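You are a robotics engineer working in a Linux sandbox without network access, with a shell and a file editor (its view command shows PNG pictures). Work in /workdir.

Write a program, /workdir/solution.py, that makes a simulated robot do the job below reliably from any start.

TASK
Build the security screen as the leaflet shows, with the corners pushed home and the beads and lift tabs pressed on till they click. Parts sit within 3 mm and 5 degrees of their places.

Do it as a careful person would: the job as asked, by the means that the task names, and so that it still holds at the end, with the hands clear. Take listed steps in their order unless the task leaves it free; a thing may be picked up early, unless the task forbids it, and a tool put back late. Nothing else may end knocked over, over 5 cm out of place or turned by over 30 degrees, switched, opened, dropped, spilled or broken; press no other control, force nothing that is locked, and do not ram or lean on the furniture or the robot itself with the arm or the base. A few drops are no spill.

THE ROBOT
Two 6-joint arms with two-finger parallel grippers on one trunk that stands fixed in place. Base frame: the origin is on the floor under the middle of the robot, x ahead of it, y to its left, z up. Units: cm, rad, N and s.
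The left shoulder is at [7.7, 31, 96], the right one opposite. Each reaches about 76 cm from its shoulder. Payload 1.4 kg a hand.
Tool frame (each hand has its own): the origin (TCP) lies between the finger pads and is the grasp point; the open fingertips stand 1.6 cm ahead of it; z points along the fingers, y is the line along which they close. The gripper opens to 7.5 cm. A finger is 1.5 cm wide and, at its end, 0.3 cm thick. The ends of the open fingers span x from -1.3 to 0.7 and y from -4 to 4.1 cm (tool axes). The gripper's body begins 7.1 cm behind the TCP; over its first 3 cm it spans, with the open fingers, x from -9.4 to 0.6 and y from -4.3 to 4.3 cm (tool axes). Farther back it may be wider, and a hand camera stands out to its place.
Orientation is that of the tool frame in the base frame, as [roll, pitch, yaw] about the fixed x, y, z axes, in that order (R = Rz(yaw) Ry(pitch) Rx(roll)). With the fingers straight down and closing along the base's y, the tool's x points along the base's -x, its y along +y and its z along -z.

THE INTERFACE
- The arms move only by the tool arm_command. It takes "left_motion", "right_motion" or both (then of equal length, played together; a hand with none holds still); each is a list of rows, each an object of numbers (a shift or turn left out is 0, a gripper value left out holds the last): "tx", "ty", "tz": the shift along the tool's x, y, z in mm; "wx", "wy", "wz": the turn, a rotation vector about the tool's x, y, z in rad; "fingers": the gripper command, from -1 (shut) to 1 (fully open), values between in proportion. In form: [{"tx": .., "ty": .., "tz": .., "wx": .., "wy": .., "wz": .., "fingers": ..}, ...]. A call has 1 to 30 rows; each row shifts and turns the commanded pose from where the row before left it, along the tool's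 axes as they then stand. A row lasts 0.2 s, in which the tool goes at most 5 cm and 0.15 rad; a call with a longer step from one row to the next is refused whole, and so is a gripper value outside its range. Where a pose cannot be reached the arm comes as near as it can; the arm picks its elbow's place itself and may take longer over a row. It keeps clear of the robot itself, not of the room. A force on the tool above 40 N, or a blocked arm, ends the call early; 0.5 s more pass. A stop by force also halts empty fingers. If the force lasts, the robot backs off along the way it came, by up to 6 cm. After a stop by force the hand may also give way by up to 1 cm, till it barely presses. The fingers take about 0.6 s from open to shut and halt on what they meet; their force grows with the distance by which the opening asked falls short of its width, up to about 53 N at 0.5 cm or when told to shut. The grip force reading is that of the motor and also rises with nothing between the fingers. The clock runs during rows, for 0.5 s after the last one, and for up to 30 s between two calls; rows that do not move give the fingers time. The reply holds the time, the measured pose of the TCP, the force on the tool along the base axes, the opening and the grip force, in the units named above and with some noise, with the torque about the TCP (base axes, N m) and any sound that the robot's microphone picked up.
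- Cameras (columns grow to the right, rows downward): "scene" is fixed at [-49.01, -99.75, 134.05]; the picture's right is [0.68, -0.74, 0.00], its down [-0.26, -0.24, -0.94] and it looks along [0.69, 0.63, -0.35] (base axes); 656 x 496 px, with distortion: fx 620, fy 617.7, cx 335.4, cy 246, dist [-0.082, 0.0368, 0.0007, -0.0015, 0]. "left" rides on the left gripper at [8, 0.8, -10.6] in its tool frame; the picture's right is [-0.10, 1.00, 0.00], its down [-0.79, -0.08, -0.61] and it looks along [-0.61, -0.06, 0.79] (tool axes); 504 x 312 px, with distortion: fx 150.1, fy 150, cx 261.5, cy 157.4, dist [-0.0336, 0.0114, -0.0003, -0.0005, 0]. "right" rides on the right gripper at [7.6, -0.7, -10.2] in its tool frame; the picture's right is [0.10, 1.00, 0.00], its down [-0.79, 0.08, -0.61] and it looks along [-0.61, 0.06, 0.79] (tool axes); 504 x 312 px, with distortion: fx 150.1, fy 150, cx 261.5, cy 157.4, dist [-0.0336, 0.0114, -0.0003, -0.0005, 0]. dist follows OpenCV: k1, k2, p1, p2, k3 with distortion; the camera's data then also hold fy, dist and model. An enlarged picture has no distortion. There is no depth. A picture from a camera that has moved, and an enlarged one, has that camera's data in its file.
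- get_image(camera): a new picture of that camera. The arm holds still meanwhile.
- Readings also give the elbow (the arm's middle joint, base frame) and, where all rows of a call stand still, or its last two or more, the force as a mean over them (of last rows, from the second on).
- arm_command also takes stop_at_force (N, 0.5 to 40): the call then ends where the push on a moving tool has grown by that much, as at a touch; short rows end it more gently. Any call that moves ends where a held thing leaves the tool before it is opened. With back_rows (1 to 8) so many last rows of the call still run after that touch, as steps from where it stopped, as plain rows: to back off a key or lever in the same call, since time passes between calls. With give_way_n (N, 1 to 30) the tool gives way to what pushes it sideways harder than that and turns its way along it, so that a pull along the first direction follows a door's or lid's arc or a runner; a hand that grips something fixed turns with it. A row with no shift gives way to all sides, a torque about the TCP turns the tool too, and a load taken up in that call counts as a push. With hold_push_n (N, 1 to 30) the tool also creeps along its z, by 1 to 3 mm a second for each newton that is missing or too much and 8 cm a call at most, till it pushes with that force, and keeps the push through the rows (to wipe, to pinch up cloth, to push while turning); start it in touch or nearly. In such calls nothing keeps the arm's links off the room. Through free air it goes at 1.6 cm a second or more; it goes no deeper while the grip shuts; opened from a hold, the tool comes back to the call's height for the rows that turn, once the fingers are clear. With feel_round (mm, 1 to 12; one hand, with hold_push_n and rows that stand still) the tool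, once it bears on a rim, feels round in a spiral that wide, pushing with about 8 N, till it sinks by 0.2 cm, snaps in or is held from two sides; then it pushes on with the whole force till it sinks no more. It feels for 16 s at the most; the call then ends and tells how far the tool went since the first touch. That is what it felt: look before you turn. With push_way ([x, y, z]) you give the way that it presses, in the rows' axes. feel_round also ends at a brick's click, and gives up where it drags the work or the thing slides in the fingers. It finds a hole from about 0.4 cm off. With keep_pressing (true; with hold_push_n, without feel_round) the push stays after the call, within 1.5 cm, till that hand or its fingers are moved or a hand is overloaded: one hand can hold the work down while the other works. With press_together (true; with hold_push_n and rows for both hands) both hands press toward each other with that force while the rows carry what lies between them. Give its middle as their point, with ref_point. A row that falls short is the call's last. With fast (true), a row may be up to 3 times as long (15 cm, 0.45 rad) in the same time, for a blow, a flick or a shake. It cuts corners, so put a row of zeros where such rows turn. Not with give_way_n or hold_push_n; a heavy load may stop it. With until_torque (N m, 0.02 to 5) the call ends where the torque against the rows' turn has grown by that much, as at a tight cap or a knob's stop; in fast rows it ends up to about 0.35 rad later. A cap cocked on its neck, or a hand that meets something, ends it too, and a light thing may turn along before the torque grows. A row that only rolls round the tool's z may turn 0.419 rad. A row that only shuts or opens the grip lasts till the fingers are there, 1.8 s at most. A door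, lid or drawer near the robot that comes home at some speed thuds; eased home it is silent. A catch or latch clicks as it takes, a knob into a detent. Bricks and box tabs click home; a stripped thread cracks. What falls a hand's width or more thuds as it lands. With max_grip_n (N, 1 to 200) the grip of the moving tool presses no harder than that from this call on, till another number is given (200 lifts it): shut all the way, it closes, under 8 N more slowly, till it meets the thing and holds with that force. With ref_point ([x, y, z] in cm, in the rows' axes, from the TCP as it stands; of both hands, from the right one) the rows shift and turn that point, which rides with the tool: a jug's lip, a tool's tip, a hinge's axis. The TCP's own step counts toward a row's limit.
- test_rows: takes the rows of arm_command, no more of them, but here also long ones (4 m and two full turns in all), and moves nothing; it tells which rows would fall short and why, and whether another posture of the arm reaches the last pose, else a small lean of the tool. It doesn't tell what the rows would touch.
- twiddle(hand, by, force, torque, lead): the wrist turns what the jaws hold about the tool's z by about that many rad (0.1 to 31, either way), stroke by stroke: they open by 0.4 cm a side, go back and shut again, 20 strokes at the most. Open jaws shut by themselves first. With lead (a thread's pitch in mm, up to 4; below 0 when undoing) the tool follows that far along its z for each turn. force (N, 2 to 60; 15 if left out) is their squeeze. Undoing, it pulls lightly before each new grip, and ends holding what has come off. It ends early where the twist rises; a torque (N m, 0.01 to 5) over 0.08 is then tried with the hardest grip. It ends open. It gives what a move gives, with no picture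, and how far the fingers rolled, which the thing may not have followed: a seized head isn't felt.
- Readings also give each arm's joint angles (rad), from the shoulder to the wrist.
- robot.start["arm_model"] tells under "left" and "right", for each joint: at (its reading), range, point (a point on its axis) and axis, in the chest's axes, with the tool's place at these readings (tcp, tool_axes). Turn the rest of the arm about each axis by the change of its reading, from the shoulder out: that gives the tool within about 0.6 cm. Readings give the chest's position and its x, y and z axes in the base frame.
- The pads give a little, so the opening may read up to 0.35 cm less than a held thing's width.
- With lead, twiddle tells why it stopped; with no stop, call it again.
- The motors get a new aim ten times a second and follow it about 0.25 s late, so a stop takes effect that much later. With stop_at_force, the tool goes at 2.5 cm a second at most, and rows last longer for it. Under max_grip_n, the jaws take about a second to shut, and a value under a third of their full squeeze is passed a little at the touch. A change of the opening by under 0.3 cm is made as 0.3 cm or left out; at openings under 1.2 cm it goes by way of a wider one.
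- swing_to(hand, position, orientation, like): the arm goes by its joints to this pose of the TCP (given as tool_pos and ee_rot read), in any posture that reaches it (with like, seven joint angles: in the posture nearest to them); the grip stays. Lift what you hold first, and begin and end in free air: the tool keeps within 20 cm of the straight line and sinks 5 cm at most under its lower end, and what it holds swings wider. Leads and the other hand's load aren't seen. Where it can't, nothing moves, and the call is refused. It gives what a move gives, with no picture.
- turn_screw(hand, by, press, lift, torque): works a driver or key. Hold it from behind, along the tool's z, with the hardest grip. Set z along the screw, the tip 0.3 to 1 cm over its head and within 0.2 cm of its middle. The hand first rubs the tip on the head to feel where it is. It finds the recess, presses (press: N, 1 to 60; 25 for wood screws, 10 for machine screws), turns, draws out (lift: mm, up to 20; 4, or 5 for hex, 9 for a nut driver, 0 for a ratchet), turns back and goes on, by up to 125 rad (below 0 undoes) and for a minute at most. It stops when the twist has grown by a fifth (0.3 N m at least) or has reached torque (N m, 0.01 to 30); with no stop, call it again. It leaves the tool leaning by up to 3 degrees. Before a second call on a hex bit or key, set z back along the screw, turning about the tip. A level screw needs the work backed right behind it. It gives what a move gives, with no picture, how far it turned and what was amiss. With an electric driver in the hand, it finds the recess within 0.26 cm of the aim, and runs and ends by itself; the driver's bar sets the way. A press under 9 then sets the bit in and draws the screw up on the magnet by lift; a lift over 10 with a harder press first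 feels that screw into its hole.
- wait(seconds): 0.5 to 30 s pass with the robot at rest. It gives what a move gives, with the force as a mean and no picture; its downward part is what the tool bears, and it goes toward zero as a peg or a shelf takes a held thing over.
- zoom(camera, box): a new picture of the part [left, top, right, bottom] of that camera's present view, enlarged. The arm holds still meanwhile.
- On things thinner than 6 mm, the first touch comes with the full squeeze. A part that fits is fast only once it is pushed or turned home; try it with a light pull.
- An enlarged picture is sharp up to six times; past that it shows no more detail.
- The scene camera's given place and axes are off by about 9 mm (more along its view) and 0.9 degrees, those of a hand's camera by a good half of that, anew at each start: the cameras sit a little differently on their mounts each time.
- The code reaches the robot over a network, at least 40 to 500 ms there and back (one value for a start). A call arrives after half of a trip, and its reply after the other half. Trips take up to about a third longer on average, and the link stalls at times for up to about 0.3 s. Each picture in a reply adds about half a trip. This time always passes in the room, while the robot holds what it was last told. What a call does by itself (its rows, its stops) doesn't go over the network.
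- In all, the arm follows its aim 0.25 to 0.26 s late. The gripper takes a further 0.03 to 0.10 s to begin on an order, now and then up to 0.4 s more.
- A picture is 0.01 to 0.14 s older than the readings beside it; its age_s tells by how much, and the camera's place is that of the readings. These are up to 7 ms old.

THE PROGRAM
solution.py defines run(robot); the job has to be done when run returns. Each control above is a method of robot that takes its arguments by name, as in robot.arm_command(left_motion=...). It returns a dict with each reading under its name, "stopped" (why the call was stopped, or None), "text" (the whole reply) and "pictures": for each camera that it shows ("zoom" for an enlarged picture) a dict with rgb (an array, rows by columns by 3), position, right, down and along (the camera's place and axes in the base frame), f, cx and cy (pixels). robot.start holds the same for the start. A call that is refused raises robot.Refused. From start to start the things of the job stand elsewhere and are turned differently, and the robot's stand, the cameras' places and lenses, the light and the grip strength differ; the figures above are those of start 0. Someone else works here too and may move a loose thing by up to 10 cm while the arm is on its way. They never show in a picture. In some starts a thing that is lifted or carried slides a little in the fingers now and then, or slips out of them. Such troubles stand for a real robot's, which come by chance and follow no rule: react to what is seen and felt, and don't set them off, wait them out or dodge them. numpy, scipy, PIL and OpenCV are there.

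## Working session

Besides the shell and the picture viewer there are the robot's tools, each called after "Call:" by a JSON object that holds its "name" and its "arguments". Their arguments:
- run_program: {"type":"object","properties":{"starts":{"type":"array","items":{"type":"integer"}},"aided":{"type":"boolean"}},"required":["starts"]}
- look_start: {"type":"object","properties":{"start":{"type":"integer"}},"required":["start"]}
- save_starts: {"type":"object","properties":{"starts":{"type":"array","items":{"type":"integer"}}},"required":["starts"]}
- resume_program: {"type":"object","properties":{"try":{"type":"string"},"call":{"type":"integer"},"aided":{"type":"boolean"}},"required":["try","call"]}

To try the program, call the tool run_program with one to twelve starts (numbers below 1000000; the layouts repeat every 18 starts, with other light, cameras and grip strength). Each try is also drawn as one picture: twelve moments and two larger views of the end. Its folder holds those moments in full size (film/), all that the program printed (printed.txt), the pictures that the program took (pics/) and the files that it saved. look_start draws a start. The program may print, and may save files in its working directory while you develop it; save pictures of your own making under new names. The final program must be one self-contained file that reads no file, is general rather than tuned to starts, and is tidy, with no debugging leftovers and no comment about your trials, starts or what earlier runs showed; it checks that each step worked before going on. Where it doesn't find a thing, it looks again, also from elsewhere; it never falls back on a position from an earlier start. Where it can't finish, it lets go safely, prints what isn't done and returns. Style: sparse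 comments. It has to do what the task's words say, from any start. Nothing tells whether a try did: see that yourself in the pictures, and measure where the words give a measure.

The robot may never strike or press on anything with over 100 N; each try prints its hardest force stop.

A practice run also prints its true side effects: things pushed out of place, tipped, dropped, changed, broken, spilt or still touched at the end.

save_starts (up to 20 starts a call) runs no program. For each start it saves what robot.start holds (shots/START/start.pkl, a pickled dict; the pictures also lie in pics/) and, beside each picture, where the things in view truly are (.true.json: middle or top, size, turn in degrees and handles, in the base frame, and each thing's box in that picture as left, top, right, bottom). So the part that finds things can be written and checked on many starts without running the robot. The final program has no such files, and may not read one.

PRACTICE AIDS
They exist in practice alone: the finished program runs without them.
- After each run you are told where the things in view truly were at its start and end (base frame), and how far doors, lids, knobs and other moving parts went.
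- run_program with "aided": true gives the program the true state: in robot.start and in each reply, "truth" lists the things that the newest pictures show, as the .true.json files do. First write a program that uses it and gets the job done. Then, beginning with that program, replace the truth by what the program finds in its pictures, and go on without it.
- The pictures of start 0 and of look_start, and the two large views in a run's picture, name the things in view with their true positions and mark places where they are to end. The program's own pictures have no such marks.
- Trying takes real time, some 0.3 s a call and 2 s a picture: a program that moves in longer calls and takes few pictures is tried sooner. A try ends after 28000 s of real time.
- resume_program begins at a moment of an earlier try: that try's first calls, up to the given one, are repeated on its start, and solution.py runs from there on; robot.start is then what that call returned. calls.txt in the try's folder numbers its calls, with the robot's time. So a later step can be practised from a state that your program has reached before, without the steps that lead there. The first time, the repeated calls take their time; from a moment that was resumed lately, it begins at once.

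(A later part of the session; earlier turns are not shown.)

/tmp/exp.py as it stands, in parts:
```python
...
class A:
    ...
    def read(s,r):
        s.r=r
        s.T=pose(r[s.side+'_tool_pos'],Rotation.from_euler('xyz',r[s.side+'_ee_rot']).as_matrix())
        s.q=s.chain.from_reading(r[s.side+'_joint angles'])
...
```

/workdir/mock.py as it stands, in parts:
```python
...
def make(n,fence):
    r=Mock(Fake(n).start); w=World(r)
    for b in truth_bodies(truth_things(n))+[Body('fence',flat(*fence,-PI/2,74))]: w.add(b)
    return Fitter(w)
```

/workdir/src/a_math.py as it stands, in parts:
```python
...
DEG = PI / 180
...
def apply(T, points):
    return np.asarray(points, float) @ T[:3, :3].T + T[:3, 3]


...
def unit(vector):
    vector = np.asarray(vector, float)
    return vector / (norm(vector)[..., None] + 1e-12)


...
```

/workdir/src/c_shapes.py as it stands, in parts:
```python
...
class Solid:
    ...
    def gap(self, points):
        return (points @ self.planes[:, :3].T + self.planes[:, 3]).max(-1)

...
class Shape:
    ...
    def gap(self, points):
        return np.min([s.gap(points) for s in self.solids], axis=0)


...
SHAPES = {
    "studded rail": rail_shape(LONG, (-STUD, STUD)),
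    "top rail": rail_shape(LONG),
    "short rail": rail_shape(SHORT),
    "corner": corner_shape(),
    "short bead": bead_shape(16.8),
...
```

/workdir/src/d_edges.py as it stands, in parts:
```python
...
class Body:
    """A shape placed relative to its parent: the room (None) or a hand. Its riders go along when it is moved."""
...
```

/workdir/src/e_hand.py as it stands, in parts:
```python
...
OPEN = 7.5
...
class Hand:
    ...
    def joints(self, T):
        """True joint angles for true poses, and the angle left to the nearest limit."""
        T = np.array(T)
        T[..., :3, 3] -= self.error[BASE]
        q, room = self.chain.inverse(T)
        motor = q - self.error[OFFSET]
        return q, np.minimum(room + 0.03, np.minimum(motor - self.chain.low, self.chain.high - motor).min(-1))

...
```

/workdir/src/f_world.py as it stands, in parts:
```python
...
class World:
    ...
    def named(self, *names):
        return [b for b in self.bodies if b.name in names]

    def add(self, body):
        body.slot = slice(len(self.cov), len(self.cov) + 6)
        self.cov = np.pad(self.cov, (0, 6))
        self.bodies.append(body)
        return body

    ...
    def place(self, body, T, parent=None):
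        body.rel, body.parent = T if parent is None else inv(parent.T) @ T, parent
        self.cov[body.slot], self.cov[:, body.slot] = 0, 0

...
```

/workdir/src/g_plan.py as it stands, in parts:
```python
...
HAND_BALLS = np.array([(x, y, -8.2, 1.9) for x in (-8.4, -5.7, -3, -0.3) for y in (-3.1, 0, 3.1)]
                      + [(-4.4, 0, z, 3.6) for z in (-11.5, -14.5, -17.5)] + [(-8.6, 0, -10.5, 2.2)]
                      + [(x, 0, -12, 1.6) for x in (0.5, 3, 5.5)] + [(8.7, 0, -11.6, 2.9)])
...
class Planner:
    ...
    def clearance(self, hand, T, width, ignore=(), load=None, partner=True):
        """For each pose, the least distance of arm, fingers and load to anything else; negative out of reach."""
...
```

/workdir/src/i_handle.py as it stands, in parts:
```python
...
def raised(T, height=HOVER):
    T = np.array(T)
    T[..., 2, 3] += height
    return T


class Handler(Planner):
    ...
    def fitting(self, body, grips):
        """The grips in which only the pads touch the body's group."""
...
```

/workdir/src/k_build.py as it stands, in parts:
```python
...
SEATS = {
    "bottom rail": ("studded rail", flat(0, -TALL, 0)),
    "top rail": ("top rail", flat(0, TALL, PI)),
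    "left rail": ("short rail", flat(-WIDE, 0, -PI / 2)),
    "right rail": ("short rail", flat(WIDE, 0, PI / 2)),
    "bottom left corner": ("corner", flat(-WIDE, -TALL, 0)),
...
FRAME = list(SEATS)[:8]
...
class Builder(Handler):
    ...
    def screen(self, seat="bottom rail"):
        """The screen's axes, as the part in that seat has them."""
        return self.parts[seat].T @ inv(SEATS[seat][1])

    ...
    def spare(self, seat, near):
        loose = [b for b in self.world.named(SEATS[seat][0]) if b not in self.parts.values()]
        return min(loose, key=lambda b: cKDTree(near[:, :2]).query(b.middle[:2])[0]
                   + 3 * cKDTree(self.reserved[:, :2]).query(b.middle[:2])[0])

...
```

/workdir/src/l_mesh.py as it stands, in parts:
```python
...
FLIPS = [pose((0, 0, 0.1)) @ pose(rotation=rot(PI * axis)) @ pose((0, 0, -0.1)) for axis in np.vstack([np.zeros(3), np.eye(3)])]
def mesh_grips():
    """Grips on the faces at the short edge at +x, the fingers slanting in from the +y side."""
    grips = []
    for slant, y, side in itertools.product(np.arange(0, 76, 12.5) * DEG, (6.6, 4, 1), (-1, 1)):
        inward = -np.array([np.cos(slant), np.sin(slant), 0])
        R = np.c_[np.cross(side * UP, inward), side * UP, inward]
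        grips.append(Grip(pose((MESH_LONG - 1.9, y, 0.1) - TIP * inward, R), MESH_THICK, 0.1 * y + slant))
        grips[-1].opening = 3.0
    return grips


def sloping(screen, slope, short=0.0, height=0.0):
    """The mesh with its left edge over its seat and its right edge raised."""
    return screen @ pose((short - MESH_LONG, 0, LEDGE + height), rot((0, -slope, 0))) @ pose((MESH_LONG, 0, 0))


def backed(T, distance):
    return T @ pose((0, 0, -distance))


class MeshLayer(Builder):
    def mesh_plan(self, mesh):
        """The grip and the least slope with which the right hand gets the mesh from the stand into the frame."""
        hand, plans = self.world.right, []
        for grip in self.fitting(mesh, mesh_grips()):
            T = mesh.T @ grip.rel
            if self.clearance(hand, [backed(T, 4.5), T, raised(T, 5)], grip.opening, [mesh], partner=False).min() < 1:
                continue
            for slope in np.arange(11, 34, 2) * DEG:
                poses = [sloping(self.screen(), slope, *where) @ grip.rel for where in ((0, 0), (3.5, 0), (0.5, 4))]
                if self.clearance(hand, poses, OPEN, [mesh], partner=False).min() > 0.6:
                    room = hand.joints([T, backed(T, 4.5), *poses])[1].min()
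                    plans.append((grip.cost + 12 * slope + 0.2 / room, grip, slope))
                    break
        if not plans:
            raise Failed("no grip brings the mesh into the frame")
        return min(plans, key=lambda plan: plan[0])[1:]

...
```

```bash
cd /workdir && cat > /tmp/m2.py <<'EOF'
exec(open('/workdir/mock.py').read())
b=make(4,(35.31,1.98)); w=b.world; hand=w.right
for s in FRAME:
    p=b.spare(s,np.zeros((1,2))); w.place(p,b.site@SEATS[s][1]); b.parts[s]=p
mesh=w.named('mesh')[0]
outward = unit((mesh.middle - hand.chain.base) * [1, 1, 0])
w.place(mesh, max((mesh.T @ flip for flip in FLIPS), key=lambda T: T[2, 1] - T[:3, 0] @ outward))
print(hand.chain.low,hand.chain.high, hand.chain.base, hand.chain.wrist)
G=b.fitting(mesh,mesh_grips()); print(len(G),len(mesh_grips()))
for g in mesh_grips():
    T=mesh.T@g.rel
    print(g.rel[:2,3],g.rel[:2,2],g.rel[2,1],b.clearance(hand,[backed(T,4.5),T,raised(T,5)],3,[mesh],partner=False),[b.clearance(hand,sloping(b.screen(),s*DEG)@g.rel,OPEN,[mesh],partner=False)[0].round(1).item() for s in (13,20,30)],hand.joints(sloping(b.screen(),15*DEG)@g.rel)[0])
EOF
python /tmp/m2.py
```

```text
[-2.58 -1.54  0.34 -1.54 -1.54 -2.06] [3.02 2.06 3.05 1.54 1.54 2.06] [  6. -30.  96.] [ -4.4    0.   -16.63]
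0 42
[11.55  6.6 ] [-1. -0.] -1.0 [-9. -9. -9.] [-0.0, 2.6, 4.0] [ 0.76  1.17  1.49 -0.72 -0.78 -1.84]
[11.55  6.6 ] [-1. -0.] 1.0 [-9. -9. -9.] [-0.0, 2.6, -9.0] [ 0.65  1.4   0.94 -0.36 -0.88  1.24]
[11.55  4.  ] [-1. -0.] -1.0 [-9. -9. -9.] [-0.0, 2.6, 4.0] [ 0.79  1.12  1.61 -0.8  -0.74 -1.82]
[11.55  4.  ] [-1. -0.] 1.0 [-9. -9. -9.] [-0.0, 2.6, 4.0] [ 0.68  1.31  1.15 -0.48 -0.85  1.26]
[11.55  1.  ] [-1. -0.] -1.0 [-9. -9. -9.] [-0.0, 2.6, 4.0] [ 0.84  1.08  1.73 -0.89 -0.7  -1.8 ]
[11.55  1.  ] [-1. -0.] 1.0 [-9. -9. -9.] [-0.0, 2.6, 4.0] [ 0.71  1.23  1.33 -0.6  -0.82  1.28]
[11.51  6.95] [-0.98 -0.22] -1.0 [-9. -9. -9.] [-0.1, -9.0, -9.0] [ 0.7   1.23  1.29 -0.42 -1.04 -1.97]
[11.51  6.95] [-0.98 -0.22] 1.0 [-9.   -9.    1.48] [-9.0, -9.0, -9.0] [ 0.63  1.71  0.24  0.2  -1.1   1.09]
[11.51  4.35] [-0.98 -0.22] -1.0 [-9. -9. -9.] [-0.1, 2.5, -9.0] [ 0.73  1.17  1.43 -0.54 -1.01 -1.94]
[11.51  4.35] [-0.98 -0.22] 1.0 [-9. -9. -9.] [-0.3, 2.1, -9.0] [ 0.66  1.53  0.63 -0.03 -1.08  1.12]
[11.51  1.35] [-0.98 -0.22] -1.0 [-9. -9. -9.] [-0.1, 2.5, -9.0] [ 0.77  1.11  1.58 -0.66 -0.97 -1.91]
[11.51  1.35] [-0.98 -0.22] 1.0 [-9. -9. -9.] [-0.3, 2.1, -9.0] [ 0.69  1.38  0.97 -0.25 -1.05  1.16]
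[11.4   7.28] [-0.91 -0.42] -1.0 [-9. -9. -9.] [-9.0, -9.0, -9.0] [ 0.65  1.4   0.83  0.22 -1.26 -2.3 ]
[11.4   7.28] [-0.91 -0.42] 1.0 [0.75 0.63 3.84] [-9.0, -9.0, -9.0] [ 0.62  1.68  0.24  0.6  -1.28  0.76]
[11.4   4.68] [-0.91 -0.42] -1.0 [-9. -9. -9.] [-9.0, -9.0, -9.0] [ 0.68  1.28  1.08  0.01 -1.24 -2.23]
[11.4   4.68] [-0.91 -0.42] 1.0 [-9.   -9.    1.24] [-9.0, -9.0, -9.0] [ 0.65  1.69  0.24  0.53 -1.26  0.82]
[11.4   1.68] [-0.91 -0.42] -1.0 [-9. -9. -9.] [-9.0, -9.0, -9.0] [ 0.72  1.2   1.3  -0.19 -1.21 -2.16]
[11.4   1.68] [-0.91 -0.42] 1.0 [-9.   -9.    0.63] [-9.0, -9.0, -9.0] [ 0.68  1.7   0.24  0.45 -1.24  0.89]
[11.22  7.57] [-0.79 -0.61] -1.0 [-9. -9. -9.] [-9.0, -9.0, -9.0] [ 0.63  1.64  0.24  1.45 -1.36  3.11]
[11.22  7.57] [-0.79 -0.61] 1.0 [1.12 2.28 4.  ] [-9.0, -9.0, -9.0] [ 0.63  1.65  0.24  1.43 -1.36 -0.03]
[11.22  4.97] [-0.79 -0.61] -1.0 [-9. -9. -9.] [-9.0, -9.0, -9.0] [ 0.66  1.65  0.24  1.32 -1.36 -3.05]
[11.22  4.97] [-0.79 -0.61] 1.0 [2.16 0.5  4.  ] [-9.0, -9.0, -9.0] [ 0.66  1.66  0.24  1.32 -1.36  0.08]
[11.22  1.97] [-0.79 -0.61] -1.0 [-9. -9. -9.] [-9.0, -9.0, -9.0] [ 0.69  1.65  0.24  1.16 -1.36 -2.88]
[11.22  1.97] [-0.79 -0.61] 1.0 [-0.58  0.5   1.68] [-9.0, -9.0, -9.0] [ 0.68  1.66  0.24  1.18 -1.36  0.22]
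[10.98  7.83] [-0.64 -0.77] -1.0 [-9. -9. -9.] [-9.0, -9.0, -9.0] [ 0.62  1.69  0.24  2.21 -1.26  2.32]
[10.98  7.83] [-0.64 -0.77] 1.0 [2.15 4.   4.  ] [-9.0, -9.0, -9.0] [ 0.65  1.7   0.24  2.16 -1.28 -0.77]
[10.98  5.23] [-0.64 -0.77] -1.0 [-9. -9. -9.] [-9.0, -9.0, -9.0] [ 0.65  1.69  0.24  2.17 -1.28  2.37]
[10.98  5.23] [-0.64 -0.77] 1.0 [2.1  3.07 4.  ] [-9.0, -9.0, -9.0] [ 0.67  1.7   0.24  2.11 -1.3  -0.72]
[10.98  2.23] [-0.64 -0.77] -1.0 [-9. -9. -9.] [-9.0, -9.0, -9.0] [ 0.68  1.69  0.24  2.11 -1.3   2.43]
[10.98  2.23] [-0.64 -0.77] 1.0 [2.84 1.11 4.  ] [-9.0, -9.0, -9.0] [ 0.7   1.69  0.24  2.04 -1.32 -0.65]
[10.69  8.02] [-0.46 -0.89] -1.0 [-9. -9. -9.] [-9.0, -9.0, -9.0] [ 0.63  1.72  0.24  2.5  -1.08  2.03]
[10.69  8.02] [-0.46 -0.89] 1.0 [4. 4. 4.] [-9.0, -9.0, -9.0] [ 0.68  1.73  0.24  2.46 -1.13 -1.08]
[10.69  5.42] [-0.46 -0.89] -1.0 [-9. -9. -9.] [-9.0, -9.0, -9.0] [ 0.65  1.72  0.24  2.48 -1.1   2.05]
[10.69  5.42] [-0.46 -0.89] 1.0 [4. 4. 4.] [-9.0, -9.0, -9.0] [ 0.7   1.73  0.24  2.44 -1.15 -1.06]
[10.69  2.42] [-0.46 -0.89] -1.0 [-9. -9. -9.] [-9.0, -9.0, -9.0] [ 0.68  1.73  0.24  2.46 -1.13  2.06]
[10.69  2.42] [-0.46 -0.89] 1.0 [4.   3.24 4.  ] [-9.0, -9.0, -9.0] [ 0.73  1.73  0.24  2.42 -1.18 -1.04]
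[10.36  8.15] [-0.26 -0.97] -1.0 [-9. -9. -9.] [-9.0, -9.0, -9.0] [ 0.65  1.74  0.24  2.63 -0.9   1.91]
[10.36  8.15] [-0.26 -0.97] 1.0 [4. 4. 4.] [-9.0, -9.0, -9.0] [ 0.71  1.75  0.24  2.61 -0.96 -1.22]
[10.36  5.55] [-0.26 -0.97] -1.0 [-9. -9. -9.] [-9.0, -9.0, -9.0] [ 0.67  1.74  0.24  2.62 -0.92  1.91]
[10.36  5.55] [-0.26 -0.97] 1.0 [4. 4. 4.] [-9.0, -9.0, -9.0] [ 0.74  1.75  0.24  2.6  -0.99 -1.22]
[10.36  2.55] [-0.26 -0.97] -1.0 [-9. -9. -9.] [-9.0, -9.0, -9.0] [ 0.7   1.75  0.24  2.61 -0.95  1.92]
[10.36  2.55] [-0.26 -0.97] 1.0 [4. 4. 4.] [-9.0, -9.0, -9.0] [ 0.76  1.76  0.24  2.59 -1.01 -1.21]
```

```bash
cd /workdir && python - <<'EOF'
f='src/l_mesh.py'; s=open(f).read()
s=s.replace('from the +y side','from the -y side').replace('(6.6, 4, 1)','(-6.6, -4, -1)').replace('-np.array([np.cos(slant), np.sin(slant), 0])','np.array([-np.cos(slant), np.sin(slant), 0])').replace('0.1 * y + slant','slant - 0.1 * y')
s=s.replace("    return grips\n","    return [g for g in grips if (SHAPES[\"mesh\"].gap(apply(g.rel, HAND_BALLS[:, :3])) - HAND_BALLS[:, 3]).min() > 0.8]\n",1)
s=s.replace('self.fitting(mesh, mesh_grips())','mesh_grips()').replace('max((mesh.T @ flip for flip in FLIPS), key=lambda T: T[2, 1] - T[:3, 0] @ outward)','min((mesh.T @ flip for flip in FLIPS), key=lambda T: T[2, 1] + T[:3, 0] @ outward)')
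open(f,'w').write(s)
EOF
cat > /tmp/m2.py <<'EOF'
exec(open('/workdir/mock.py').read())
for n in range(18):
  for F in ((30,-6),(30,8),(41.5,-6),(41.5,8)):
    b=make(n,F); w=b.world; hand=w.right
    for s in FRAME:
        p=w.add(Body(SEATS[s][0],b.site@SEATS[s][1])); b.parts[s]=p
    w.bodies=[x for x in w.bodies if x in b.parts.values() or x.name in ('mesh','stand','fence')]
    if not w.named('mesh'): print('none'); continue
    mesh=w.named('mesh')[0]
    outward = unit((mesh.middle - hand.chain.base) * [1, 1, 0])
    w.place(mesh, min((mesh.T @ flip for flip in FLIPS), key=lambda T: T[2, 1] + T[:3, 0] @ outward))
    print(n,F,mesh.middle,end=' ')
    try: b.mesh_plan(mesh)
    except Failed as e: print(e)
EOF
python /tmp/m2.py
```

```text
0 (30, -6) [ 59.6  -38.8   82.95] [0 0]    mesh plan [11.51 -4.35  0.1 ] [-0.98  0.22  0.  ] [ 0.22  0.98 -0.  ] slope 17.0
0 (30, 8) [ 59.6  -38.8   82.95] [0 0]    mesh plan [11.51 -4.35  0.1 ] [-0.98  0.22  0.  ] [ 0.22  0.98 -0.  ] slope 17.0
0 (41.5, -6) [ 59.6  -38.8   82.95] [0 0]    mesh plan [11.51 -4.35  0.1 ] [-0.98  0.22  0.  ] [ 0.22  0.98 -0.  ] slope 17.0
0 (41.5, 8) [ 59.6  -38.8   82.95] [0 0]    mesh plan [11.51 -4.35  0.1 ] [-0.98  0.22  0.  ] [ 0.22  0.98 -0.  ] slope 17.0
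1 (30, -6) [ 49.6  -32.4   82.95] [0 0]    mesh plan [11.22 -4.97  0.1 ] [-0.79  0.61  0.  ] [ 0.61  0.79 -0.  ] slope 27.0
1 (30, 8) [ 49.6  -32.4   82.95] [0 0]    mesh plan [11.22 -4.97  0.1 ] [-0.79  0.61  0.  ] [ 0.61  0.79 -0.  ] slope 27.0
1 (41.5, -6) [ 49.6  -32.4   82.95] [0 0]    mesh plan [11.22 -4.97  0.1 ] [-0.79  0.61  0.  ] [ 0.61  0.79 -0.  ] slope 25.0
1 (41.5, 8) [ 49.6  -32.4   82.95] [0 0]    mesh plan [11.22 -4.97  0.1 ] [-0.79  0.61  0.  ] [ 0.61  0.79 -0.  ] slope 25.0
2 (30, -6) [ 42.9  -38.7   82.95] [0 0]    mesh plan [10.98 -5.23  0.1 ] [-0.64  0.77  0.  ] [ 0.77  0.64 -0.  ] slope 33.0
2 (30, 8) [ 42.9  -38.7   82.95] [0 0]    mesh plan [10.98 -5.23  0.1 ] [-0.64  0.77  0.  ] [ 0.77  0.64 -0.  ] slope 33.0
2 (41.5, -6) [ 42.9  -38.7   82.95] [0 0]    mesh plan [11.22 -7.57  0.1 ] [-0.79  0.61  0.  ] [ 0.61  0.79 -0.  ] slope 25.0
2 (41.5, 8) [ 42.9  -38.7   82.95] [0 0]    mesh plan [11.22 -7.57  0.1 ] [-0.79  0.61  0.  ] [ 0.61  0.79 -0.  ] slope 25.0
3 (30, -6) [ 52.2  -36.4   82.95] [0 0]    mesh plan [11.4  -1.68  0.1 ] [-0.91  0.42  0.  ] [ 0.42  0.91 -0.  ] slope 19.0
3 (30, 8) [ 52.2  -36.4   82.95] [0 0]    mesh plan [11.4  -1.68  0.1 ] [-0.91  0.42  0.  ] [ 0.42  0.91 -0.  ] slope 19.0
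3 (41.5, -6) [ 52.2  -36.4   82.95] [0 0]    mesh plan [11.4  -4.68  0.1 ] [-0.91  0.42  0.  ] [ 0.42  0.91 -0.  ] slope 19.0
3 (41.5, 8) [ 52.2  -36.4   82.95] [0 0]    mesh plan [11.22 -1.97  0.1 ] [-0.79  0.61  0.  ] [ 0.61  0.79 -0.  ] slope 21.0
4 (30, -6) [ 45.6  -35.8   82.95] [0 0]    mesh plan [10.98 -5.23  0.1 ] [-0.64  0.77  0.  ] [ 0.77  0.64 -0.  ] slope 33.0
4 (30, 8) [ 45.6  -35.8   82.95] [0 0]    mesh plan [10.98 -5.23  0.1 ] [-0.64  0.77  0.  ] [ 0.77  0.64 -0.  ] slope 33.0
4 (41.5, -6) [ 45.6  -35.8   82.95] [0 0]    mesh plan [11.22 -7.57  0.1 ] [-0.79  0.61  0.  ] [ 0.61  0.79 -0.  ] slope 25.0
4 (41.5, 8) [ 45.6  -35.8   82.95] [0 0]    mesh plan [11.22 -7.57  0.1 ] [-0.79  0.61  0.  ] [ 0.61  0.79 -0.  ] slope 25.0
5 (30, -6) [ 39.3  -30.1   82.95] no grip brings the mesh into the frame
5 (30, 8) [ 39.3  -30.1   82.95] no grip brings the mesh into the frame
5 (41.5, -6) [ 39.3  -30.1   82.95] no grip brings the mesh into the frame
5 (41.5, 8) [ 39.3  -30.1   82.95] no grip brings the mesh into the frame
6 (30, -6) [ 56.6  -49.3   82.95] [0 0]    mesh plan [11.51 -1.35  0.1 ] [-0.98  0.22  0.  ] [ 0.22  0.98 -0.  ] slope 17.0
6 (30, 8) [ 56.6  -49.3   82.95] [0 0]    mesh plan [11.51 -1.35  0.1 ] [-0.98  0.22  0.  ] [ 0.22  0.98 -0.  ] slope 17.0
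6 (41.5, -6) [ 56.6  -49.3   82.95] [0 0]    mesh plan [11.51 -1.35  0.1 ] [-0.98  0.22  0.  ] [ 0.22  0.98 -0.  ] slope 17.0
6 (41.5, 8) [ 56.6  -49.3   82.95] [0 0]    mesh plan [11.51 -1.35  0.1 ] [-0.98  0.22  0.  ] [ 0.22  0.98 -0.  ] slope 17.0
7 (30, -6) [ 53.   -39.9   82.95] [0 0]    mesh plan [11.4  -1.68  0.1 ] [-0.91  0.42  0.  ] [ 0.42  0.91 -0.  ] slope 19.0
7 (30, 8) [ 53.   -39.9   82.95] [0 0]    mesh plan [11.4  -1.68  0.1 ] [-0.91  0.42  0.  ] [ 0.42  0.91 -0.  ] slope 19.0
7 (41.5, -6) [ 53.   -39.9   82.95] [0 0]    mesh plan [11.4  -4.68  0.1 ] [-0.91  0.42  0.  ] [ 0.42  0.91 -0.  ] slope 19.0
7 (41.5, 8) [ 53.   -39.9   82.95] [0 0]    mesh plan [11.4  -4.68  0.1 ] [-0.91  0.42  0.  ] [ 0.42  0.91 -0.  ] slope 19.0
8 (30, -6) [ 50.3  -47.8   82.95] [0 0]    mesh plan [11.51 -1.35  0.1 ] [-0.98  0.22  0.  ] [ 0.22  0.98 -0.  ] slope 17.0
8 (30, 8) [ 50.3  -47.8   82.95] [0 0]    mesh plan [11.51 -1.35  0.1 ] [-0.98  0.22  0.  ] [ 0.22  0.98 -0.  ] slope 17.0
8 (41.5, -6) [ 50.3  -47.8   82.95] [0 0]    mesh plan [11.51 -1.35  0.1 ] [-0.98  0.22  0.  ] [ 0.22  0.98 -0.  ] slope 17.0
8 (41.5, 8) [ 50.3  -47.8   82.95] [0 0]    mesh plan [11.51 -1.35  0.1 ] [-0.98  0.22  0.  ] [ 0.22  0.98 -0.  ] slope 17.0
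9 (30, -6) [ 51.5  -31.6   82.95] [0 0]    mesh plan [11.51 -1.35  0.1 ] [-0.98  0.22  0.  ] [ 0.22  0.98 -0.  ] slope 17.0
9 (30, 8) [ 51.5  -31.6   82.95] [0 0]    mesh plan [11.51 -1.35  0.1 ] [-0.98  0.22  0.  ] [ 0.22  0.98 -0.  ] slope 17.0
9 (41.5, -6) [ 51.5  -31.6   82.95] [0 0]    mesh plan [11.51 -1.35  0.1 ] [-0.98  0.22  0.  ] [ 0.22  0.98 -0.  ] slope 17.0
9 (41.5, 8) [ 51.5  -31.6   82.95] [0 0]    mesh plan [11.51 -1.35  0.1 ] [-0.98  0.22  0.  ] [ 0.22  0.98 -0.  ] slope 17.0
10 (30, -6) [ 43.5  -46.8   82.95] [0 0]    mesh plan [11.4  -1.68  0.1 ] [-0.91  0.42  0.  ] [-0.42 -0.91  0.  ] slope 17.0
10 (30, 8) [ 43.5  -46.8   82.95] [0 0]    mesh plan [11.4  -1.68  0.1 ] [-0.91  0.42  0.  ] [-0.42 -0.91  0.  ] slope 17.0
10 (41.5, -6) [ 43.5  -46.8   82.95] [0 0]    mesh plan [11.4  -1.68  0.1 ] [-0.91  0.42  0.  ] [-0.42 -0.91  0.  ] slope 17.0
10 (41.5, 8) [ 43.5  -46.8   82.95] [0 0]    mesh plan [11.4  -1.68  0.1 ] [-0.91  0.42  0.  ] [-0.42 -0.91  0.  ] slope 17.0
11 (30, -6) [ 45.3  -37.3   82.95] [0 0]    mesh plan [10.98 -5.23  0.1 ] [-0.64  0.77  0.  ] [ 0.77  0.64 -0.  ] slope 33.0
11 (30, 8) [ 45.3  -37.3   82.95] [0 0]    mesh plan [10.98 -5.23  0.1 ] [-0.64  0.77  0.  ] [ 0.77  0.64 -0.  ] slope 33.0
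11 (41.5, -6) [ 45.3  -37.3   82.95] [0 0]    mesh plan [11.22 -7.57  0.1 ] [-0.79  0.61  0.  ] [ 0.61  0.79 -0.  ] slope 25.0
11 (41.5, 8) [ 45.3  -37.3   82.95] [0 0]    mesh plan [11.22 -7.57  0.1 ] [-0.79  0.61  0.  ] [ 0.61  0.79 -0.  ] slope 25.0
12 (30, -6) [ 40.6  -34.3   82.95] [0 0]    mesh plan [10.98 -5.23  0.1 ] [-0.64  0.77  0.  ] [ 0.77  0.64 -0.  ] slope 33.0
12 (30, 8) [ 40.6  -34.3   82.95] [0 0]    mesh plan [10.98 -5.23  0.1 ] [-0.64  0.77  0.  ] [ 0.77  0.64 -0.  ] slope 33.0
12 (41.5, -6) [ 40.6  -34.3   82.95] [0 0]    mesh plan [11.22 -7.57  0.1 ] [-0.79  0.61  0.  ] [ 0.61  0.79 -0.  ] slope 25.0
12 (41.5, 8) [ 40.6  -34.3   82.95] [0 0]    mesh plan [11.22 -7.57  0.1 ] [-0.79  0.61  0.  ] [ 0.61  0.79 -0.  ] slope 25.0
13 (30, -6) [ 40.9  -34.9   82.95] [0 0]    mesh plan [10.98 -5.23  0.1 ] [-0.64  0.77  0.  ] [ 0.77  0.64 -0.  ] slope 33.0
13 (30, 8) [ 40.9  -34.9   82.95] [0 0]    mesh plan [10.98 -5.23  0.1 ] [-0.64  0.77  0.  ] [ 0.77  0.64 -0.  ] slope 33.0
13 (41.5, -6) [ 40.9  -34.9   82.95] [0 0]    mesh plan [11.22 -7.57  0.1 ] [-0.79  0.61  0.  ] [ 0.61  0.79 -0.  ] slope 25.0
13 (41.5, 8) [ 40.9  -34.9   82.95] [0 0]    mesh plan [11.22 -7.57  0.1 ] [-0.79  0.61  0.  ] [ 0.61  0.79 -0.  ] slope 25.0
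14 (30, -6) [ 55.2  -37.9   82.95] [0 0]    mesh plan [11.51 -4.35  0.1 ] [-0.98  0.22  0.  ] [ 0.22  0.98 -0.  ] slope 17.0
14 (30, 8) [ 55.2  -37.9   82.95] [0 0]    mesh plan [11.4  -1.68  0.1 ] [-0.91  0.42  0.  ] [ 0.42  0.91 -0.  ] slope 19.0
14 (41.5, -6) [ 55.2  -37.9   82.95] [0 0]    mesh plan [11.51 -4.35  0.1 ] [-0.98  0.22  0.  ] [ 0.22  0.98 -0.  ] slope 17.0
14 (41.5, 8) [ 55.2  -37.9   82.95] [0 0]    mesh plan [11.4  -1.68  0.1 ] [-0.91  0.42  0.  ] [ 0.42  0.91 -0.  ] slope 19.0
15 (30, -6) [ 56.1  -45.5   82.95] [0 0]    mesh plan [11.51 -1.35  0.1 ] [-0.98  0.22  0.  ] [ 0.22  0.98 -0.  ] slope 17.0
15 (30, 8) [ 56.1  -45.5   82.95] [0 0]    mesh plan [11.51 -1.35  0.1 ] [-0.98  0.22  0.  ] [ 0.22  0.98 -0.  ] slope 17.0
15 (41.5, -6) [ 56.1  -45.5   82.95] [0 0]    mesh plan [11.51 -1.35  0.1 ] [-0.98  0.22  0.  ] [ 0.22  0.98 -0.  ] slope 17.0
15 (41.5, 8) [ 56.1  -45.5   82.95] [0 0]    mesh plan [11.51 -1.35  0.1 ] [-0.98  0.22  0.  ] [ 0.22  0.98 -0.  ] slope 17.0
16 (30, -6) [ 54.   -39.    82.95] [0 0]    mesh plan [11.4  -1.68  0.1 ] [-0.91  0.42  0.  ] [ 0.42  0.91 -0.  ] slope 19.0
16 (30, 8) [ 54.   -39.    82.95] [0 0]    mesh plan [11.4  -1.68  0.1 ] [-0.91  0.42  0.  ] [ 0.42  0.91 -0.  ] slope 19.0
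16 (41.5, -6) [ 54.   -39.    82.95] [0 0]    mesh plan [11.4  -4.68  0.1 ] [-0.91  0.42  0.  ] [ 0.42  0.91 -0.  ] slope 19.0
16 (41.5, 8) [ 54.   -39.    82.95] [0 0]    mesh plan [11.4  -4.68  0.1 ] [-0.91  0.42  0.  ] [ 0.42  0.91 -0.  ] slope 19.0
17 (30, -6) [ 44.1  -47.4   82.95] [0 0]    mesh plan [10.98 -5.23  0.1 ] [-0.64  0.77  0.  ] [ 0.77  0.64 -0.  ] slope 33.0
17 (30, 8) [ 44.1  -47.4   82.95] [0 0]    mesh plan [10.98 -5.23  0.1 ] [-0.64  0.77  0.  ] [ 0.77  0.64 -0.  ] slope 33.0
17 (41.5, -6) [ 44.1  -47.4   82.95] [0 0]    mesh plan [11.22 -7.57  0.1 ] [-0.79  0.61  0.  ] [ 0.61  0.79 -0.  ] slope 25.0
17 (41.5, 8) [ 44.1  -47.4   82.95] [0 0]    mesh plan [11.22 -7.57  0.1 ] [-0.79  0.61  0.  ] [ 0.61  0.79 -0.  ] slope 25.0
```

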